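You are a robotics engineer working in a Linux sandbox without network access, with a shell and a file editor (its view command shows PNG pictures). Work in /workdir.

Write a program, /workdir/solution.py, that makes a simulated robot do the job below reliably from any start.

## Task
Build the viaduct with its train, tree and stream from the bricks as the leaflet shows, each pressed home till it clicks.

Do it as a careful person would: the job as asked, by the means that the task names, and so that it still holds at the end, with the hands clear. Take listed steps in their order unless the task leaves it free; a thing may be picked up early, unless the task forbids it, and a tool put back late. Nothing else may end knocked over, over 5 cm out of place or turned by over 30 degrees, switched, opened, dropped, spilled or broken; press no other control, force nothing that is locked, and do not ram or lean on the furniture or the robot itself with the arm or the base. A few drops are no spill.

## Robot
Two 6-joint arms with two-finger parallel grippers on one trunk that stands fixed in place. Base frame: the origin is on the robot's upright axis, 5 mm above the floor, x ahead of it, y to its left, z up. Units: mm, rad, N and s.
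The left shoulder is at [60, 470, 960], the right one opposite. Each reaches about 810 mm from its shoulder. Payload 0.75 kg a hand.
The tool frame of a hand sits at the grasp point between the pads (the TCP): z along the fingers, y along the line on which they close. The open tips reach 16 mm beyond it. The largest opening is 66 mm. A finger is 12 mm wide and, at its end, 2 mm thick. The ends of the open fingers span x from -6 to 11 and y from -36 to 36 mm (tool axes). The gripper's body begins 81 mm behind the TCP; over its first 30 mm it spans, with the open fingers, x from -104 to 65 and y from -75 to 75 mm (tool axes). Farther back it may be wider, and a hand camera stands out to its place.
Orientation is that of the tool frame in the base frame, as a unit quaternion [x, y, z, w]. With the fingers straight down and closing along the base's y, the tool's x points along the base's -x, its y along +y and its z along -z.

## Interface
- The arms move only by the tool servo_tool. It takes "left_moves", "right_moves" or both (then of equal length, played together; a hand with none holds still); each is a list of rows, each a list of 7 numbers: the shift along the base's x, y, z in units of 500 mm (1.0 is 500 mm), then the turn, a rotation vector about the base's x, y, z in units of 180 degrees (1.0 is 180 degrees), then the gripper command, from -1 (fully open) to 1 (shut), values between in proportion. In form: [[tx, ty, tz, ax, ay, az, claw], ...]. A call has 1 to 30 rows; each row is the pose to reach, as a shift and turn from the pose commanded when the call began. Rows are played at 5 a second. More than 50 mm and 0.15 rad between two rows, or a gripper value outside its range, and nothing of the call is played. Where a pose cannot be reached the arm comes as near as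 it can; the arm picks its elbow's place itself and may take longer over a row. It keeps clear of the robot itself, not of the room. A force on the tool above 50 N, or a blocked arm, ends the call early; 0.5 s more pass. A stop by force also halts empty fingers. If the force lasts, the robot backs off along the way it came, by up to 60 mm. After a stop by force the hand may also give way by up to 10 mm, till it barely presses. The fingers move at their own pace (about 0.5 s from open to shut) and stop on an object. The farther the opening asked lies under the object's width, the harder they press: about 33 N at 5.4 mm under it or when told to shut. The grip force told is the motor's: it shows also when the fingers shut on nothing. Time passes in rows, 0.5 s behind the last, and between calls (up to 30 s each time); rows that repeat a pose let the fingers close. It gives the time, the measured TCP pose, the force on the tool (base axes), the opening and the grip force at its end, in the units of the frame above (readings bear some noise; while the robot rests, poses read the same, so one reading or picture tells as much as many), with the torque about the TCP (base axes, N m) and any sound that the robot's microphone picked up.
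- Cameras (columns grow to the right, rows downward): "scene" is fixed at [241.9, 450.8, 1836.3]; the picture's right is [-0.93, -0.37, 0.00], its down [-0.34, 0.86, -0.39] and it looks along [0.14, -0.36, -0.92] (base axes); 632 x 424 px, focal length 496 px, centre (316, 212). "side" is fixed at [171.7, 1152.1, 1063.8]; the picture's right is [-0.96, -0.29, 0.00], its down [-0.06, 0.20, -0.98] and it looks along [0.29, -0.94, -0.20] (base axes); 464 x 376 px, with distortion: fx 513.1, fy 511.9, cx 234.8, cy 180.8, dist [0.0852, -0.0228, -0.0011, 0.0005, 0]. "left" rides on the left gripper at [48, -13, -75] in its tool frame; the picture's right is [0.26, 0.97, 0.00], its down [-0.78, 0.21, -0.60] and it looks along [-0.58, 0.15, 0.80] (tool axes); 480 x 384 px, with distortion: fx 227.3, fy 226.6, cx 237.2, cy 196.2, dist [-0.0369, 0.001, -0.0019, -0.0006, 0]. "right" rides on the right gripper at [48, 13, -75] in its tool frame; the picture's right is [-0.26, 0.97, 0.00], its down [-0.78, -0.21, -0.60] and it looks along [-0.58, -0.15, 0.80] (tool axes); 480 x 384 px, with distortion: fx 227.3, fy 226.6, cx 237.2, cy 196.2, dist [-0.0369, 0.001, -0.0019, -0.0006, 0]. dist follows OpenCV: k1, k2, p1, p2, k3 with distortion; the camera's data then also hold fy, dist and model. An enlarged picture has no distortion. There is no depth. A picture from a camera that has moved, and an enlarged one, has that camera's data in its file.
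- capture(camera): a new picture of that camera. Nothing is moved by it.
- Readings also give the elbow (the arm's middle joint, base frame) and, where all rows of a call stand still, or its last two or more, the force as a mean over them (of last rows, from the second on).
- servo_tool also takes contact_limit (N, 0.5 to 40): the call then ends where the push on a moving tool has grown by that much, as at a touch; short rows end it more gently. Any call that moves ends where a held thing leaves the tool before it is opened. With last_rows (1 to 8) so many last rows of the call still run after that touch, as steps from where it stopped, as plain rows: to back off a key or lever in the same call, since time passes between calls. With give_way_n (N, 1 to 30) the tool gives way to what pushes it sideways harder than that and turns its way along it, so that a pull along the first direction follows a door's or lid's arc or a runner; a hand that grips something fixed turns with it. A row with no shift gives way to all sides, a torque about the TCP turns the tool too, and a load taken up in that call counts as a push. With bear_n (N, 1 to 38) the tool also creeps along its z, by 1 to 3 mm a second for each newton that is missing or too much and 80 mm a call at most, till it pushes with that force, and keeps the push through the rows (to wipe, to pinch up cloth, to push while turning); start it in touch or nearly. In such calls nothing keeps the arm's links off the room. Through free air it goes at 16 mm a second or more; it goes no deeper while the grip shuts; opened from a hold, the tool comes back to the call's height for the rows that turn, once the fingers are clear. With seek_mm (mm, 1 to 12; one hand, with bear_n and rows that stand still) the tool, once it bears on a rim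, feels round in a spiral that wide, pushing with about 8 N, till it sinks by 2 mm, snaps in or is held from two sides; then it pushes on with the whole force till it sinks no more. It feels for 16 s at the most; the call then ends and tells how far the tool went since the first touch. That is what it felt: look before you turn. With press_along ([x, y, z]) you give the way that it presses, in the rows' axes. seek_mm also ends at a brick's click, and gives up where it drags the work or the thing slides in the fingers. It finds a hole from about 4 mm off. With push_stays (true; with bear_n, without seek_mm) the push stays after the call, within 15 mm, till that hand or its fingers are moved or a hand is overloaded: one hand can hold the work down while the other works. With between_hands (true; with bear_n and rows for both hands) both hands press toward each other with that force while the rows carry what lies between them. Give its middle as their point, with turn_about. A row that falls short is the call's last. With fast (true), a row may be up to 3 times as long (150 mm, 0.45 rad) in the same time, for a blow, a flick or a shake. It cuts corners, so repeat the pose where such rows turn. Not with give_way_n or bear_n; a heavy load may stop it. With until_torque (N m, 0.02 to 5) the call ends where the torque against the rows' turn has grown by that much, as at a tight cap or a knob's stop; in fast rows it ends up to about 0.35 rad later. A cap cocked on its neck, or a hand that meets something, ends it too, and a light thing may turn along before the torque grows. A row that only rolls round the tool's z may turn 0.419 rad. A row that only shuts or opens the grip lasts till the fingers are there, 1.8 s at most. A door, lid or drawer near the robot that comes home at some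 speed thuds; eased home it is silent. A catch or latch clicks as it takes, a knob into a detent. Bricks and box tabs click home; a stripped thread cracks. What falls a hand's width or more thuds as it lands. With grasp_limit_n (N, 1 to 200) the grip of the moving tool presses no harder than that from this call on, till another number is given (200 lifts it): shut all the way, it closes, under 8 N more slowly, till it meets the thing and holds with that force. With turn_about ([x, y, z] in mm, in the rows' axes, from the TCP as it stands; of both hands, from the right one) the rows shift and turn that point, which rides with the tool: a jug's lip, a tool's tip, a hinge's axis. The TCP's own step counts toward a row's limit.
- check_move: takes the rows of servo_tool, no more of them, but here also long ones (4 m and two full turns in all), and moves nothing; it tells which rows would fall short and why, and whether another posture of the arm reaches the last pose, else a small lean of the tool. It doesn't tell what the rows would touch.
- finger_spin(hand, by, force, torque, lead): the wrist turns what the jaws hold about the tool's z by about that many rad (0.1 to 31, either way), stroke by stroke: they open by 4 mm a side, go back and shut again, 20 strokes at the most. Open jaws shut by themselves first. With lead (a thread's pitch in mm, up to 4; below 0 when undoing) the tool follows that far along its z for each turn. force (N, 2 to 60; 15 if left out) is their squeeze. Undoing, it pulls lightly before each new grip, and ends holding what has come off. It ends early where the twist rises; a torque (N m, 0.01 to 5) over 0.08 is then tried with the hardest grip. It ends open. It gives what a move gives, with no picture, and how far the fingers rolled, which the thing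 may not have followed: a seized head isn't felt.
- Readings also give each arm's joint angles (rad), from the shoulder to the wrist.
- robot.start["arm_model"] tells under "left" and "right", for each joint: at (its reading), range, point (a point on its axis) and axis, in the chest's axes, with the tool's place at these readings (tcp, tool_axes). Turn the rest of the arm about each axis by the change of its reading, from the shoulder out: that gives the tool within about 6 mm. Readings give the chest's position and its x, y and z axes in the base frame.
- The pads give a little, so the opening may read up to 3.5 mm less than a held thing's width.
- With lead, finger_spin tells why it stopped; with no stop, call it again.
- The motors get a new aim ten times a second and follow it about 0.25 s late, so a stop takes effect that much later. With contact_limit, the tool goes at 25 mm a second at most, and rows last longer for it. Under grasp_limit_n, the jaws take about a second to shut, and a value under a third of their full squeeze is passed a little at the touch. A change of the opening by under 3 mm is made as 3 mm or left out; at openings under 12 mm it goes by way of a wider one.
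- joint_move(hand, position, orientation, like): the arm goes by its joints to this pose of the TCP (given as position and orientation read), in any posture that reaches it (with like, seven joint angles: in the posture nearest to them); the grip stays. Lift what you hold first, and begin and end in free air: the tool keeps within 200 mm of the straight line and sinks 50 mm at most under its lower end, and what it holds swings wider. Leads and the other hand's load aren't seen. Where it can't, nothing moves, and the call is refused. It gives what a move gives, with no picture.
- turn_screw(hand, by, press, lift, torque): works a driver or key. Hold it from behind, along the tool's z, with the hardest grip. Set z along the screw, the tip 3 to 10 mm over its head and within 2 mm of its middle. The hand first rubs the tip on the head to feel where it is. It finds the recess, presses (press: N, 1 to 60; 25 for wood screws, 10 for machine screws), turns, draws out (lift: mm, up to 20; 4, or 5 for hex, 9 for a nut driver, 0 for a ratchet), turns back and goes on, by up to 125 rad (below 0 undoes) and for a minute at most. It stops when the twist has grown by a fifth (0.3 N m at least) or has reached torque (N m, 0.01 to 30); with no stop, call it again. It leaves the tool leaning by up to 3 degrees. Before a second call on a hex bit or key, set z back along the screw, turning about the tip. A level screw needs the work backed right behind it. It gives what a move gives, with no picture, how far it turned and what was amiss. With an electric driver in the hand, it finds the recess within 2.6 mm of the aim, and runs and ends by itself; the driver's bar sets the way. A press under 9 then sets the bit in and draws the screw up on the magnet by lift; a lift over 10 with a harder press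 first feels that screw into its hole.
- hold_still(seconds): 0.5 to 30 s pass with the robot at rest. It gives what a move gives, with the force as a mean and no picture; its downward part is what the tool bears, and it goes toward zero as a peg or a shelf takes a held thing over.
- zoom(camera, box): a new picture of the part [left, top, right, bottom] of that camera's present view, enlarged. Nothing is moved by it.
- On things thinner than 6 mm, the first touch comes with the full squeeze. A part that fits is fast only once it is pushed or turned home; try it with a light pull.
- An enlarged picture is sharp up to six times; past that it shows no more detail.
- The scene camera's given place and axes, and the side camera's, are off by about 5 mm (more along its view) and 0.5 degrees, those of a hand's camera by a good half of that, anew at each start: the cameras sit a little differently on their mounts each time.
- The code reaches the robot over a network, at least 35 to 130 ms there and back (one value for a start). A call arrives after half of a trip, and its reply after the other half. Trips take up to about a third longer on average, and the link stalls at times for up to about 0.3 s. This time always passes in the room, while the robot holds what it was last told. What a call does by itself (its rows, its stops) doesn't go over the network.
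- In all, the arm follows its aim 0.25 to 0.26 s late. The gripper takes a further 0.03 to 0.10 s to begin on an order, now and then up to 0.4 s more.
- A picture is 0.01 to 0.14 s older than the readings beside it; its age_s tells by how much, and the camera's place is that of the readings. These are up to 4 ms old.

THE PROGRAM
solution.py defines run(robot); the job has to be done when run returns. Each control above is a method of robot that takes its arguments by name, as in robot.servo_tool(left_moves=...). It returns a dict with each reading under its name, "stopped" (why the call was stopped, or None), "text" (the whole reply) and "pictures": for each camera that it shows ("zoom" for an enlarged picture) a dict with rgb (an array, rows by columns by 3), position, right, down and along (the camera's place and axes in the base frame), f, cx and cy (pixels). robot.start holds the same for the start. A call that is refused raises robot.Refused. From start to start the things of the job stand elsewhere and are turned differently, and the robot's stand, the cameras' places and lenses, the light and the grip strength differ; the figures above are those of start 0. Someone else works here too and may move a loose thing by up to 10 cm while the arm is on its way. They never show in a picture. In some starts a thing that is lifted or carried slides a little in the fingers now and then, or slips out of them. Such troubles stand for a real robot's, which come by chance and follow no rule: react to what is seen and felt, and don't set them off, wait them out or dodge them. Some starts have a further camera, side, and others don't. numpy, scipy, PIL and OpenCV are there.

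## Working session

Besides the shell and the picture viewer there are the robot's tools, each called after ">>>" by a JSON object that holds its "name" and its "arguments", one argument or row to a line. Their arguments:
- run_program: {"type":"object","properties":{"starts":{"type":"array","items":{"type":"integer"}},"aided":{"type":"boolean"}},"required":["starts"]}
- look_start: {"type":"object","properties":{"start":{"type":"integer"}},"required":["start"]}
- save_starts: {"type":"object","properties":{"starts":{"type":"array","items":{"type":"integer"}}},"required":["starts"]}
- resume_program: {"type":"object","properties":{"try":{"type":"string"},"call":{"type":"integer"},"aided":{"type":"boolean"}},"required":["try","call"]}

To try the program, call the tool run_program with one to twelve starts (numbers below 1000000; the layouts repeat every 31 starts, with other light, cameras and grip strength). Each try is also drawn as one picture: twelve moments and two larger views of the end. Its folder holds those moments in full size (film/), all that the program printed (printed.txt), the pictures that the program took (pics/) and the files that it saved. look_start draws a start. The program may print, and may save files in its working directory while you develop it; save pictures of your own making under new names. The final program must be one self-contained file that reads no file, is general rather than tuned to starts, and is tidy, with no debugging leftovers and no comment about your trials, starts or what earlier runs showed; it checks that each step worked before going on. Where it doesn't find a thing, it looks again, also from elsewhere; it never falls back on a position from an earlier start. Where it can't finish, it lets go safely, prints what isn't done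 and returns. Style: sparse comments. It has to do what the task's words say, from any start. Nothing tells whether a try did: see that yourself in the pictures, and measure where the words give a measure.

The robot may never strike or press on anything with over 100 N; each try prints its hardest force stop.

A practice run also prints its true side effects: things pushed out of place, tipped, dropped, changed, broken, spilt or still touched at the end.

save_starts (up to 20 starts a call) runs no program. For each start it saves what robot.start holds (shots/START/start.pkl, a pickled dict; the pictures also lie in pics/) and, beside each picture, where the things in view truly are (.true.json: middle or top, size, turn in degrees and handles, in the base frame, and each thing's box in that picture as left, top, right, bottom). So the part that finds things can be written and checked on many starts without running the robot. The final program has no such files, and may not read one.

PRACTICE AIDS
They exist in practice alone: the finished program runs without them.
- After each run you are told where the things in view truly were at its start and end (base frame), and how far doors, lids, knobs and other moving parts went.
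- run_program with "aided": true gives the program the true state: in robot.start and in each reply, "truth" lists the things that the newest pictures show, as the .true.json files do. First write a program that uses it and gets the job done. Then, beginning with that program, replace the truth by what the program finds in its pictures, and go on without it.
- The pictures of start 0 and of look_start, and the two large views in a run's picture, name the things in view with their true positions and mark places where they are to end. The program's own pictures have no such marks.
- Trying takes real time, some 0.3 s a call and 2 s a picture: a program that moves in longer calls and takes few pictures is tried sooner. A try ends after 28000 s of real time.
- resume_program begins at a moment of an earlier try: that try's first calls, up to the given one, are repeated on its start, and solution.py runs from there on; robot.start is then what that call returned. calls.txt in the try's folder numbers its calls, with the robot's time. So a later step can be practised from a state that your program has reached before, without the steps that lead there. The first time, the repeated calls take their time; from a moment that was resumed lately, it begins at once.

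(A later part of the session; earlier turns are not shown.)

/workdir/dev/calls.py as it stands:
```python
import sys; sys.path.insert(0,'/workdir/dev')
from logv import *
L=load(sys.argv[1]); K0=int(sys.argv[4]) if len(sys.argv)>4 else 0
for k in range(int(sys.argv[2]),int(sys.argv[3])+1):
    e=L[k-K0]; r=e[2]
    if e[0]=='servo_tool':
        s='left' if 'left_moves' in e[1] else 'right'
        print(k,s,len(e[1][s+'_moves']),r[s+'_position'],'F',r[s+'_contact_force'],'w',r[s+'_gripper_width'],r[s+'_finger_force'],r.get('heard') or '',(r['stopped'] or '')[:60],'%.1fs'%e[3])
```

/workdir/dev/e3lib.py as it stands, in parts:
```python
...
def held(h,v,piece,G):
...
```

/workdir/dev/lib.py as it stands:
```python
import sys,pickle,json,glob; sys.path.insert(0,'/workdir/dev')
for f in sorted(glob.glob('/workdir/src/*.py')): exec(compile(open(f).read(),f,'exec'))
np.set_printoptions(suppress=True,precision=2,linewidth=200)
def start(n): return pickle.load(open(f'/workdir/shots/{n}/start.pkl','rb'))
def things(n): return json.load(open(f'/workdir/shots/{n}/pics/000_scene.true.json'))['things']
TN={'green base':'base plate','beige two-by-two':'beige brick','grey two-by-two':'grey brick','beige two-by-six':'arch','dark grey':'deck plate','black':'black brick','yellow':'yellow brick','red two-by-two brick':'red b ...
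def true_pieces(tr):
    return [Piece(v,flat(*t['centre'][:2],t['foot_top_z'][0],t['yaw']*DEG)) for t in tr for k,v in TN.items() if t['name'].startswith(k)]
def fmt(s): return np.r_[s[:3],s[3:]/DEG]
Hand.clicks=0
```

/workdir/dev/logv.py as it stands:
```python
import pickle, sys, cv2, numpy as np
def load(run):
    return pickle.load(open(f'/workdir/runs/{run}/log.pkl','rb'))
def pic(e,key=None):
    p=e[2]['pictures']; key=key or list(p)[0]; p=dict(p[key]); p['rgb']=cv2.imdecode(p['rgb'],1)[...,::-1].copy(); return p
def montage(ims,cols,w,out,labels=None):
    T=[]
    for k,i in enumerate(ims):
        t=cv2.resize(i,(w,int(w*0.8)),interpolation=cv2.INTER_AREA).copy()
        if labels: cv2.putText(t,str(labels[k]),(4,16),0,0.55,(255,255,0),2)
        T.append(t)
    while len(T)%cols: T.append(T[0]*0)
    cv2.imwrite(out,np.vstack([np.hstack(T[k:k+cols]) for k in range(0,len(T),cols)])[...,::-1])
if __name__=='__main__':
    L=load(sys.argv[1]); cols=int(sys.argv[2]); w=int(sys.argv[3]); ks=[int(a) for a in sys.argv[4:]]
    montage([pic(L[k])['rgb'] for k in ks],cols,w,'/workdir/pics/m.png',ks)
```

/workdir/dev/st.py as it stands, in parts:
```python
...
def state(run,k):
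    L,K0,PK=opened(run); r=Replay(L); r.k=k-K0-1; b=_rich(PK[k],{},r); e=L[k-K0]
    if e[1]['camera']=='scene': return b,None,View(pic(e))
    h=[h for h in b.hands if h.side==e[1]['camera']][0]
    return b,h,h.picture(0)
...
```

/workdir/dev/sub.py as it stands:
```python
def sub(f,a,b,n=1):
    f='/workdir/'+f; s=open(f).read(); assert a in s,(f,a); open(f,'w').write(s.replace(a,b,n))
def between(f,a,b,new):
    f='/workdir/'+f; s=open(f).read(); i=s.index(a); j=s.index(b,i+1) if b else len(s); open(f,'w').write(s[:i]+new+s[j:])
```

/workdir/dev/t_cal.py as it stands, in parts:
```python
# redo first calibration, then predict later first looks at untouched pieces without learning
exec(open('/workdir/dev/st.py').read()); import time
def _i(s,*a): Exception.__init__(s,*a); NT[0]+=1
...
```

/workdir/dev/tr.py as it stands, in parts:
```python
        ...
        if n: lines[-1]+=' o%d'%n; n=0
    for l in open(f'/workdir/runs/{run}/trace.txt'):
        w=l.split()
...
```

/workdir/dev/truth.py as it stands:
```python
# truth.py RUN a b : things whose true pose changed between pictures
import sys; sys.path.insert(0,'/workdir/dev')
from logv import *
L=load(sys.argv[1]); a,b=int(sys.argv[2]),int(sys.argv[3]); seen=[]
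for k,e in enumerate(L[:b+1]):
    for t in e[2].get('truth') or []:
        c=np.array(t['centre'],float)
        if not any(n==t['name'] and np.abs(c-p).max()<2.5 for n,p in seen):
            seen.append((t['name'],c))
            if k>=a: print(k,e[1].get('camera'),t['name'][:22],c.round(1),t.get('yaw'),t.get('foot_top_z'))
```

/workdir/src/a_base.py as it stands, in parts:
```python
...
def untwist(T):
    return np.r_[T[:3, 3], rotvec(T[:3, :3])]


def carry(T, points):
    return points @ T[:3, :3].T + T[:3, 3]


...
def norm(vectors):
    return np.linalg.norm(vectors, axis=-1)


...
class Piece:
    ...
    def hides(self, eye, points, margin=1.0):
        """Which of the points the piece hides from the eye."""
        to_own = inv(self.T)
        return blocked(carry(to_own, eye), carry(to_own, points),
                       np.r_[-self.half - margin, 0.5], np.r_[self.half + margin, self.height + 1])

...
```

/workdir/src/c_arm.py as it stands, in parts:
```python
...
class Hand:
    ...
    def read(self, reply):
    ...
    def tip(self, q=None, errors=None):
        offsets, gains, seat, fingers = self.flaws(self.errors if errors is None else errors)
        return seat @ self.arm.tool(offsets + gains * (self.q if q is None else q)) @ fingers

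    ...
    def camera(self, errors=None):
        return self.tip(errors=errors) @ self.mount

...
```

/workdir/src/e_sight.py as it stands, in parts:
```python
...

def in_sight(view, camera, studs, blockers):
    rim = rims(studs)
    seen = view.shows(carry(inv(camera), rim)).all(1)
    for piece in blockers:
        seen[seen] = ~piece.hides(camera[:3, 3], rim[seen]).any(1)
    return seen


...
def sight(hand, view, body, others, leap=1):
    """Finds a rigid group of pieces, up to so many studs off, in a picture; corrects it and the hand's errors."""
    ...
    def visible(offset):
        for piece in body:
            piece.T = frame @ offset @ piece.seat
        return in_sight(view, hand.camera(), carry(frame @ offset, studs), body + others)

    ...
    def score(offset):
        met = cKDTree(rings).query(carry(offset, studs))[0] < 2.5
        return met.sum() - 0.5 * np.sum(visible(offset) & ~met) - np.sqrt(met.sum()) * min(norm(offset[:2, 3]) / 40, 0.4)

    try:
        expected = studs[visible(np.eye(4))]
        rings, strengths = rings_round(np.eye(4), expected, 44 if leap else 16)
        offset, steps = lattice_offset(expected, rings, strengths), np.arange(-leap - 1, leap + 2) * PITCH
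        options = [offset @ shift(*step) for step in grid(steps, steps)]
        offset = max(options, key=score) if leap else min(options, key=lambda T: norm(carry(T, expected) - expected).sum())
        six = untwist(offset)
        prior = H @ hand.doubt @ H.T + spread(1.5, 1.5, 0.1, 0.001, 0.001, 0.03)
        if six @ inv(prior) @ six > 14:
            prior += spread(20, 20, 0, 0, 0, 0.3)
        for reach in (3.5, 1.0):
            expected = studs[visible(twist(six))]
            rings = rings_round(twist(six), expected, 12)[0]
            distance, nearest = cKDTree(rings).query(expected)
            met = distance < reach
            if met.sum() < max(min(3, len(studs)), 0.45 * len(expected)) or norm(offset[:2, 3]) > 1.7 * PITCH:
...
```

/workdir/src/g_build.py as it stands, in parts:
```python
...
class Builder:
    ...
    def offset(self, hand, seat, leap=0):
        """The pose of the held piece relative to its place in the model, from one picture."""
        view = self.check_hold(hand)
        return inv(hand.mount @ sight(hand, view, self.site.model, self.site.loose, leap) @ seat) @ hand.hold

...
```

```bash
cd /workdir && awk '/^#4(1[89]|[2-6][0-9]) /' runs/021_start48/trace.txt | cut -c1-130; python3 dev/calls.py 021_start48 446 468 | cut -c1-90; python3 dev/truth.py 021_start48 440 470 | grep green; echo; awk '/^#32[2-6] /' runs/021_start61/trace.txt | cut -c1-150;  python3 dev/calls.py 021_start61 322 328 | cut -c1-100; python3 dev/calls.py 021_start61 346 352 | cut -c1-100; python3 dev/truth.py 021_start61 322 356
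```

```text
#418   gap 1.13 sh 0.86
#418 == ('blue plate', 4) t=558 real=1087
#420   sight blue plate [ 0.2 -1.2  0.1] hand [-0.4 -0.2  0.2]
#420 lift left:place blue plate cost 5.0 [497. 302.] 111 lean 20 -> [367. 210. 751.]
#421   reach [-0.2  0.4 -0.7]
#425   off [  4.99   0.8  120.16   0.35  -0.39   0.04] hold [0.8 0.1 2.9] sh 0.94 base [394.3 163.2] F 2.6
#427   off [  5.45   0.16 105.15   0.51  -0.22   0.07] hold [0.8 0.1 2.8] sh 0.93 base [394.2 163.2] F 2.2
#429   off [ 5.78  0.89 90.02 -0.11 -0.38  0.32] hold [0.9 0.  2.7] sh 0.90 base [394.3 163.2] F 2.4
#431   off [ 6.92  1.15 75.27 -0.77  0.45  0.03] hold [1.  0.1 2.1] sh 0.83 base [394.5 163.4] F 2.9
#433   off [ 7.36  0.49 58.65  0.31 -0.12 -0.27] hold [1.1 0.  2.1] sh 0.95 base [394.7 163.1] F 1.4
#435   off [ 7.9  -1.73 41.82 -0.24 -0.99 -0.25] hold [1.4 0.1 1.9] sh 0.99 base [394.7 163.2] F 1.6
#437   off [ 6.8  -1.16 26.26 -0.77  0.26 -0.08] hold [1.2 0.1 2. ] sh 0.90 base [394.8 163.2] F 2.1
#439   off [ 5.4   0.37 10.66 -0.44  0.34  0.16] hold [1.3 0.2 1.6] sh 0.94 base [394.5 163.3] F 2.4
#441   off [ 3.49 -1.84  5.24 -0.17 -0.28 -0.15] hold [1.4 0.1 1.6] sh 0.96 base [394.9 163.5] F 1.0
#443   off [ 2.25 -0.53  7.83  0.12 -0.    0.03] hold [1.3 0.1 1.7] sh 0.97 base [395.3 163.5] F 1.4
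#445   off [ 0.41 -2.25  4.4   0.01 -0.04 -0.01] hold [1.3 0.2 1.7] sh 0.93 base [395.4 162.9] F 11.3
#447   off [ 0.34 -0.    3.36  0.02 -0.58  0.07] hold [1.3 0.2 1.7] sh 0.99 base [395.7 163.3] F 5.4
#448   ! click None
#448   press 22.2 1
#459   ! pop None
#466 TROUBLE the base plate is not where it was
446 left 3 [378.3, 213.3, 774.8] F [-2.6, 2.4, 5.4] w 30.8 33.3   4.3s
448 left 6 [377.6, 213.8, 771.7] F [-0.2, -1.0, -3.1] w 30.8 32.8 click  6.7s
449 left 1 [377.8, 213.7, 771.9] F [0.6, -2.1, -2.1] w 33.9 6.0   4.3s
450 left 3 [376.9, 214.8, 779.3] F [0.4, -0.6, -6.1] w 33.9 6.2   3.3s
451 left 1 [376.9, 214.7, 779.4] F [-0.7, 0.6, -0.9] w 35.3 0.1   15.9s
452 left 3 [377.3, 214.4, 772.1] F [-1.4, 0.6, 3.4] w 35.3 0.0   3.3s
453 left 1 [378.6, 214.4, 772.5] F [0.5, -0.7, 4.8] w 32.9 32.9   16.6s
454 left 1 [378.6, 214.3, 772.5] F [-1.4, 0.9, -1.1] w 33.2 25.7   4.9s
455 left 3 [376.8, 214.4, 779.3] F [0.2, -0.1, -5.5] w 33.2 25.5   3.5s
456 left 1 [376.6, 214.1, 779.3] F [-0.9, 1.4, -1.5] w 35.7 0.1   16.2s
457 left 3 [378.8, 212.4, 772.8] F [-0.2, -0.1, 1.8] w 35.7 0.1   3.1s
458 left 1 [378.8, 212.5, 772.6] F [-2.9, 2.9, 4.1] w 33.2 33.1   16.6s
459 left 1 [378.5, 212.1, 772.7] F [-0.5, -0.4, 0.2] w 36.4 0.0 pop  4.8s
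460 left 3 [377.7, 212.6, 780.7] F [2.1, -2.7, -6.1] w 36.8 0.2   2.9s
461 left 1 [377.7, 212.6, 780.7] F [-0.9, 0.6, -0.6] w 36.8 0.2   3.8s
462 left 3 [378.3, 212.2, 772.7] F [-2.3, 2.0, 4.0] w 36.8 0.1   3.2s
463 left 1 [378.3, 212.2, 772.7] F [-2.5, 1.5, 4.5] w 36.4 31.8   4.3s
464 left 1 [378.3, 212.2, 772.7] F [-0.4, 0.3, 0.8] w 36.8 0.2   4.9s
465 left 3 [376.4, 213.9, 809.9] F [-0.2, -0.5, -5.7] w 36.8 0.1   2.8s
467 left 3 [375.5, 215.2, 846.8] F [0.3, 0.8, -5.5] w 36.8 0.0   3.3s
450 None green base plate [403. 161. 760.] 92.0 [754.0, 766.0]
452 None green base plate [402. 160. 753.] 91.0 [748.0, 759.0]
456 None green base plate [400. 160. 760.] 90.0 [753.0, 766.0]
457 None green base plate [403. 157. 754.] 90.0 [748.0, 760.0]
465 None green base plate [401. 160. 790.] 90.0 [784.0, 796.0]
467 None green base plate [401. 162. 827.] 90.0 [820.0, 833.0]
468 None green base plate [395. 169. 825.] 90.0 [813.0, 836.0]
469 None green base plate [  12.  233. 1002.] -3.0 [980.0, 1024.0]

#322   gap 0.45 sh 0.96
#322 == ('yellow brick', 3.5) t=382 real=804
#324   sight yellow brick [ 0.1  0.3 -0.1] hand [-0.1 -0.1 -0.7]
#324 drag left:drag yellow brick cost 1.6 [249. 557.] -72 lean 10 -> [301. 588. 738.]
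#325   reach [-0.8  0.2 -0.6]
#326   ! None stopped in row 4 (left hand): the force on the tool passed its limit at 62 N (the readings are from after the stop); the commanded pose 
#326 TROUBLE stopped in row 4 (left hand): the force on the tool passed its limit at 62 N (the readings are from after the stop); the commanded pose i
323 left 13 [246.5, 552.4, 813.6] F [0.5, -0.2, 2.5] w 46.0 0.1   3.4s
325 left 3 [247.6, 552.9, 788.8] F [1.0, 0.1, 1.4] w 0.0 24.5   1.4s
326 left 14 [248.9, 553.4, 781.4] F [0.1, -0.6, 2.7] w 0.1 0.1  stopped in row 4 (left hand): the fo
327 left 3 [250.9, 555.2, 820.2] F [-0.3, -0.8, -4.2] w 0.0 0.1   2.2s
347 left 30 [282.1, 475.1, 851.0] F [0.5, -0.1, 2.3] w 46.0 0.0   8.6s
348 left 9 [246.4, 552.7, 813.6] F [0.3, -0.4, 2.4] w 46.0 0.1   2.3s
350 left 3 [248.2, 551.8, 788.8] F [0.8, 0.2, 2.8] w 0.0 24.4   1.2s
351 left 14 [299.9, 580.3, 780.8] F [-10.4, -6.0, 29.6] w 0.0 24.7   11.9s
352 left 3 [299.2, 580.9, 818.5] F [-0.6, -0.8, -3.4] w 0.0 23.8   2.9s
351 None yellow two-by-three br [300. 580. 752.] -73.0 [740.0, 763.0]
```

```bash
cd /workdir && python3 dev/truth.py 021_start57 310 330 | grep -v 'two-by-two\|arch'; awk '/^#(69[5-9]|70[0-9]|71[0-4]) /' runs/021_start57/trace.txt | cut -c1-130; python3 dev/st.py 500 021_start48 445 466 021_start57 714 021_start61 324 021_start57 325 450
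```

```text
314 None dark grey two-by-four  [389. 196. 820.] -86.0 [815.0, 826.0]
323 None dark grey two-by-four  [408. 433. 796.] 137.0 [791.0, 802.0]
324 None dark grey two-by-four  [394. 126. 846.] 94.0 [840.0, 851.0]
326 None dark grey two-by-four  [394. 126. 883.] 94.0 [877.0, 889.0]
327 None dark grey two-by-four  [391. 129. 886.] 94.0 [880.0, 892.0]
328 None dark grey two-by-four  [405. 436. 765.] 137.0 [759.0, 771.0]
#698   off [-0.74  0.   80.77  0.27  0.12 -0.21] hold [-2.1 -0.  10.9] sh 1.00 base [383.6 138.3] F 1.8
#700   off [-0.87 -0.03 66.58  0.12  0.11  0.04] hold [-2.1 -0.1 11. ] sh 1.00 base [383.7 138.3] F 2.3
#702   off [-0.48  0.57 51.12  0.25  0.47  0.35] hold [-2.2  0.1 11.4] sh 0.95 base [383.4 138.5] F 1.7
#704   off [ 1.25  0.49 36.66  0.29  0.05 -0.15] hold [-2.1  0.  11.2] sh 0.92 base [383.5 138.4] F 3.1
#706   off [ 0.17  0.87 20.35  0.19  0.01 -0.02] hold [-2.3  0.1 11.4] sh 0.95 base [383.4 138.4] F 2.8
#708   off [ 0.57 -0.59  9.54  0.09 -0.08  0.12] hold [-2.2  0.  11.2] sh 0.97 base [383.4 138.3] F 2.4
#710   off [-0.67  0.42  8.69  0.9   1.85 -0.22] hold [-1.2  0.3 10.6] sh 0.97 base [383.3 138.6] F 1.1
#712   off [-2.18 -0.05  5.12 -0.56  1.67 -0.19] hold [ 0.3 -0.   9.6] sh 0.87 base [382.9 138.9] F 5.0
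#714 TROUBLE the base plate is not where it was
```

View /workdir/pics/m.png

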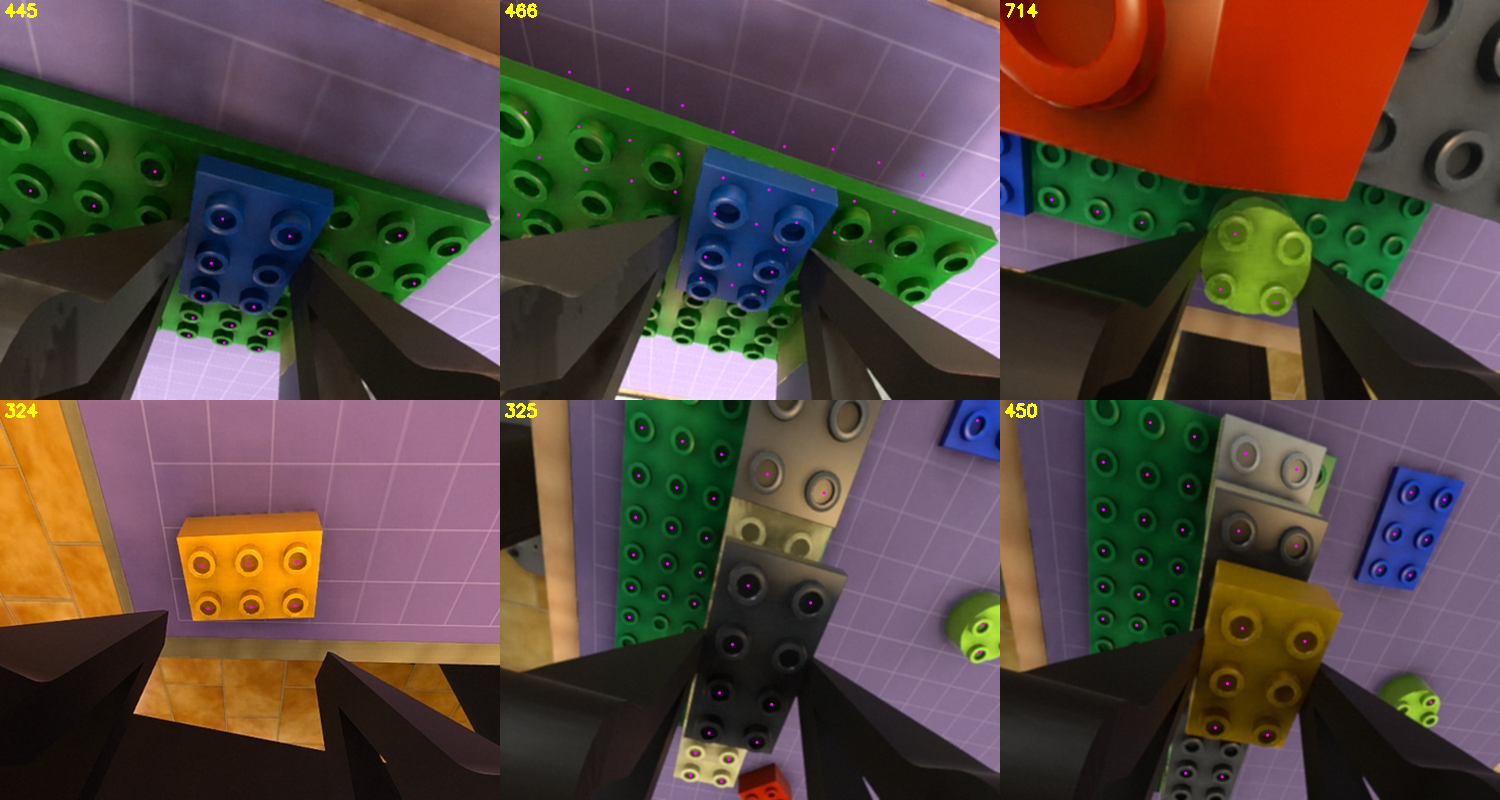

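```bash
cd /workdir && python3 dev/truth.py 021_start57 300 760 | grep green; python3 dev/calls.py 021_start57 705 718 | cut -c1-100; awk '/^#(31[7-9]|32[0-5]|69[0-8]) /' runs/021_start57/trace.txt | cut -c1-130
```

```text
309 None green base plate [378. 131. 756.] 94.0 [751.0, 762.0]
367 None green base plate [375. 133. 756.] 94.0 [751.0, 762.0]
463 None green base plate [379. 128. 756.] 94.0 [751.0, 762.0]
715 None green base plate [379. 127. 780.] 95.0 [751.0, 808.0]
716 None green base plate [367. 136. 773.] 94.0 [751.0, 795.0]
717 None green base plate [370. 137. 756.] 94.0 [751.0, 762.0]
705 left 3 [351.3, 74.5, 823.1] F [-0.1, -1.0, 2.8] w 30.0 32.6   1.8s
707 left 3 [350.7, 75.6, 812.1] F [-1.2, 0.5, 2.4] w 30.0 32.4   2.1s
709 left 3 [351.0, 75.1, 810.3] F [-0.6, 0.1, 1.1] w 30.0 32.7   2.0s
711 left 3 [351.8, 76.0, 805.7] F [-1.1, 0.8, 5.0] w 30.0 32.8   2.4s
713 left 3 [352.4, 77.1, 803.8] F [-4.2, 4.4, 8.6] w 30.0 33.0   3.9s
715 left 3 [353.0, 78.7, 839.8] F [0.0, -1.4, -4.0] w 30.0 32.1   3.6s
717 left 30 [522.0, 144.6, 918.5] F [-8.6, 5.8, -1.5] w 30.0 32.5   11.6s
718 left 7 [526.8, 148.8, 782.5] F [-2.3, 2.0, 1.5] w 30.0 32.6   3.0s
#317   gap 1.16 sh 0.88
#317 == ('deck plate', 7) t=392 real=876
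#319   sight deck plate [0.3 0.3 0.1] hand [-0.3 -0.1  0. ]
#319 lift left:place deck plate cost 0.7 [403. 445.] -42 lean -0 -> [392. 142. 822.]
#321   reach [-1.1  0.6 -1. ]
#325   off [-9.76  0.7  25.11 -1.18  0.23  0.25] hold [-1.6 -0.1  1.5] sh 0.82 base [377.2 124.5] F 0.3
#325 TROUBLE the model has moved
#690   gap 0.87 sh 0.96
#690 == ('lime round brick', 10) t=823 real=1814
#692   sight lime round brick [ 0.3 -1.2  0.2] hand [-0.5  0.4 -0.7]
#692 lift left:place lime round brick cost 3.2 [520. 156.] 38 lean -12 -> [356.  88. 783.]
#693   reach [ 0.3 -0.4  0.8]
#698   off [-0.74  0.   80.77  0.27  0.12 -0.21] hold [-2.1 -0.  10.9] sh 1.00 base [383.6 138.3] F 1.8
```

```bash
cd /workdir && cat > dev/t_leap.py <<'E'
# score margin of the nearest lattice over the best other, at each first look at the model
exec(open('/workdir/dev/st.py').read())
src=open('/workdir/src/e_sight.py').read().replace("        six = untwist(offset)\n","        S.append(sorted([(round(float(score(T)),1),T[:2,3].round()) for T in options],key=lambda a:-a[0]))\n        six = untwist(offset)\n"); exec(src)
for run in sys.argv[1:]:
    tr=[l.split() for l in open(f'/workdir/runs/{run}/trace.txt') if l.startswith('#') and l.split()[1] in('lift','off')]; out=[]
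    for a,w in zip(tr,tr[1:]):
        if a[1]=='lift' and w[1]=='off':
            k=int(w[0][1:]); b,h,v=state(run,k); S=[]; h.held.T=h.tip()@h.hold
            try: sight(h,v,b.site.model,b.site.loose,1)
            except Trouble as e: out.append('X'); continue
            near=min(S[0],key=lambda a:norm(a[1])); other=[a for a in S[0] if a is not near][0]
            out.append('%.0f/%.0f'%(near[0]-other[0],near[0])+('(#%d)'%k if near[0]-other[0]<2 else '')+('[%.0f]'%norm(near[1]) if norm(near[1])>4 else ''))
    print(run,*out)
E
python3 dev/t_leap.py 021_start57 021_start48 021_start33 021_start61 020_start43 020_start32; python3 dev/calls.py 021_start57 304 316 | cut -c1-100
```

```text
021_start57 3/18 2/33(#68) 7/15 2/27 8/45 4/16 2/19(#231) 2/17(#259) 5/22 0/22(#325) 2/23(#354) 4/16 4/27 3/21 12/54 5/24 3/29 10/42 18/59 13/39 12/38
021_start48 0/18(#34) 2/28 3/17 7/22 3/31 4/15 1/6(#182) 2/6(#210) 7/25 2/16 8/28 2/25 2/15(#329) 4/19 7/26 3/21 8/39
021_start33 2/19 4/32 2/20(#111) 2/24(#138) 4/31 11/32 2/15(#226) 2/15(#255) 4/21 2/23(#295) 2/19(#315) 2/26 2/21(#369) 5/20 5/24 3/27 9/43 16/55 8/23
021_start61 2/15 3/27 4/16 2/23(#126) 8/42 6/25 1/6(#208) 1/3(#231) 6/22 4/27 1/17(#303) 2/25 1/18(#377) 5/22 11/36 3/22 8/40 16/50 5/20
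020_start43 2/19(#27) 4/31 1/23(#75) 2/22(#98) 5/36 4/17 2/17 2/17(#209) 5/21 1/21(#276) 3/17 2/25 3/27 11/47 8/36 3/23 9/42 14/47 19/50
020_start32 5/28 4/28 2/17(#97) 2/25(#123) 4/29 5/19 2/17 2/16(#257) 6/23 3/20 7/23 2/24 2/18 9/50 8/28 3/26 8/37 8/26 8/22
305 left 6 [394.9, 190.0, 830.3] F [-0.7, 0.8, -1.2] w 30.8 32.8   11.0s
307 left 6 [394.4, 190.4, 830.3] F [1.1, -0.7, 2.0] w 30.8 32.7   11.6s
309 left 1 [394.7, 190.4, 830.4] F [-1.1, 0.7, -0.6] w 39.9 0.0   5.8s
310 left 3 [395.9, 190.5, 869.1] F [0.1, -1.0, -3.6] w 39.5 0.0   4.4s
312 left 3 [390.6, 190.9, 847.2] F [0.8, -0.3, 1.9] w 0.0 25.6   1.2s
313 left 2 [391.1, 191.0, 839.3] F [-0.6, 0.1, 10.0] w 0.0 25.5   1.9s
314 left 6 [390.1, 191.2, 836.7] F [2.0, -1.2, -0.7] w 0.0 25.3 click  8.4s
315 left 3 [390.2, 191.7, 861.1] F [0.6, -0.8, -4.0] w 0.0 25.1   2.6s
316 left 1 [391.0, 191.9, 862.7] F [1.3, -2.0, -2.5] w 39.9 0.0   0.9s
```

```bash
cd /workdir && cat > /tmp/e.py <<'E'
import sys; sys.path.insert(0,'/workdir/dev')
from sub import *
f='src/e_sight.py'
sub(f,'''def in_sight(view, camera, studs, blockers):''','''def in_sight(view, camera, studs, blockers, margin=1.0):''')
sub(f,'''piece.hides(camera[:3, 3], rim[seen])''','''piece.hides(camera[:3, 3], rim[seen], margin)''')
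sub(f,'''        met = cKDTree(rings).query(carry(offset, studs))[0] < 2.5
        return met.sum() - 0.5 * np.sum(visible(offset) & ~met) - np.sqrt(met.sum()) * min(norm(offset[:2, 3]) / 40, 0.4)
''','''        met, seen = cKDTree(rings).query(carry(offset, studs))[0] < 2.5, visible(offset)
        return np.sum(met * (0.5 + seen) - 0.5 * seen) - np.sqrt(met.sum()) * min(norm(offset[:2, 3]) / 40, 0.4)
''')
E
python3 /tmp/e.py; python3 dev/t_leap.py 021_start57 021_start48 021_start61
```

```text
021_start57 3/18 2/31 7/14 3/26 8/44 5/14 2/14(#231) 2/17(#259) 5/22 1/22(#325) 2/22(#354) 4/15 4/26 3/20 11/51 5/23 4/28 9/37 20/56 13/36 12/35
021_start48 1/18(#34) 2/27 3/16 7/20 3/30 4/14 1/6(#182) 2/6(#210) 6/20 2/16 7/23 4/22 2/14(#329) 4/16 7/25 4/18 7/37
021_start61 2/15 3/25 4/15 2/22(#126) 8/40 6/24 1/6(#208) 1/3(#231) 6/20 4/22 2/15(#303) 3/22 1/17(#377) 5/19 11/33 4/19 7/37 15/45 6/19
```

```bash
cd /workdir && python3 dev/st.py 500 021_start61 208 231 241 021_start48 182 210 34
```

```text
(no output)
```

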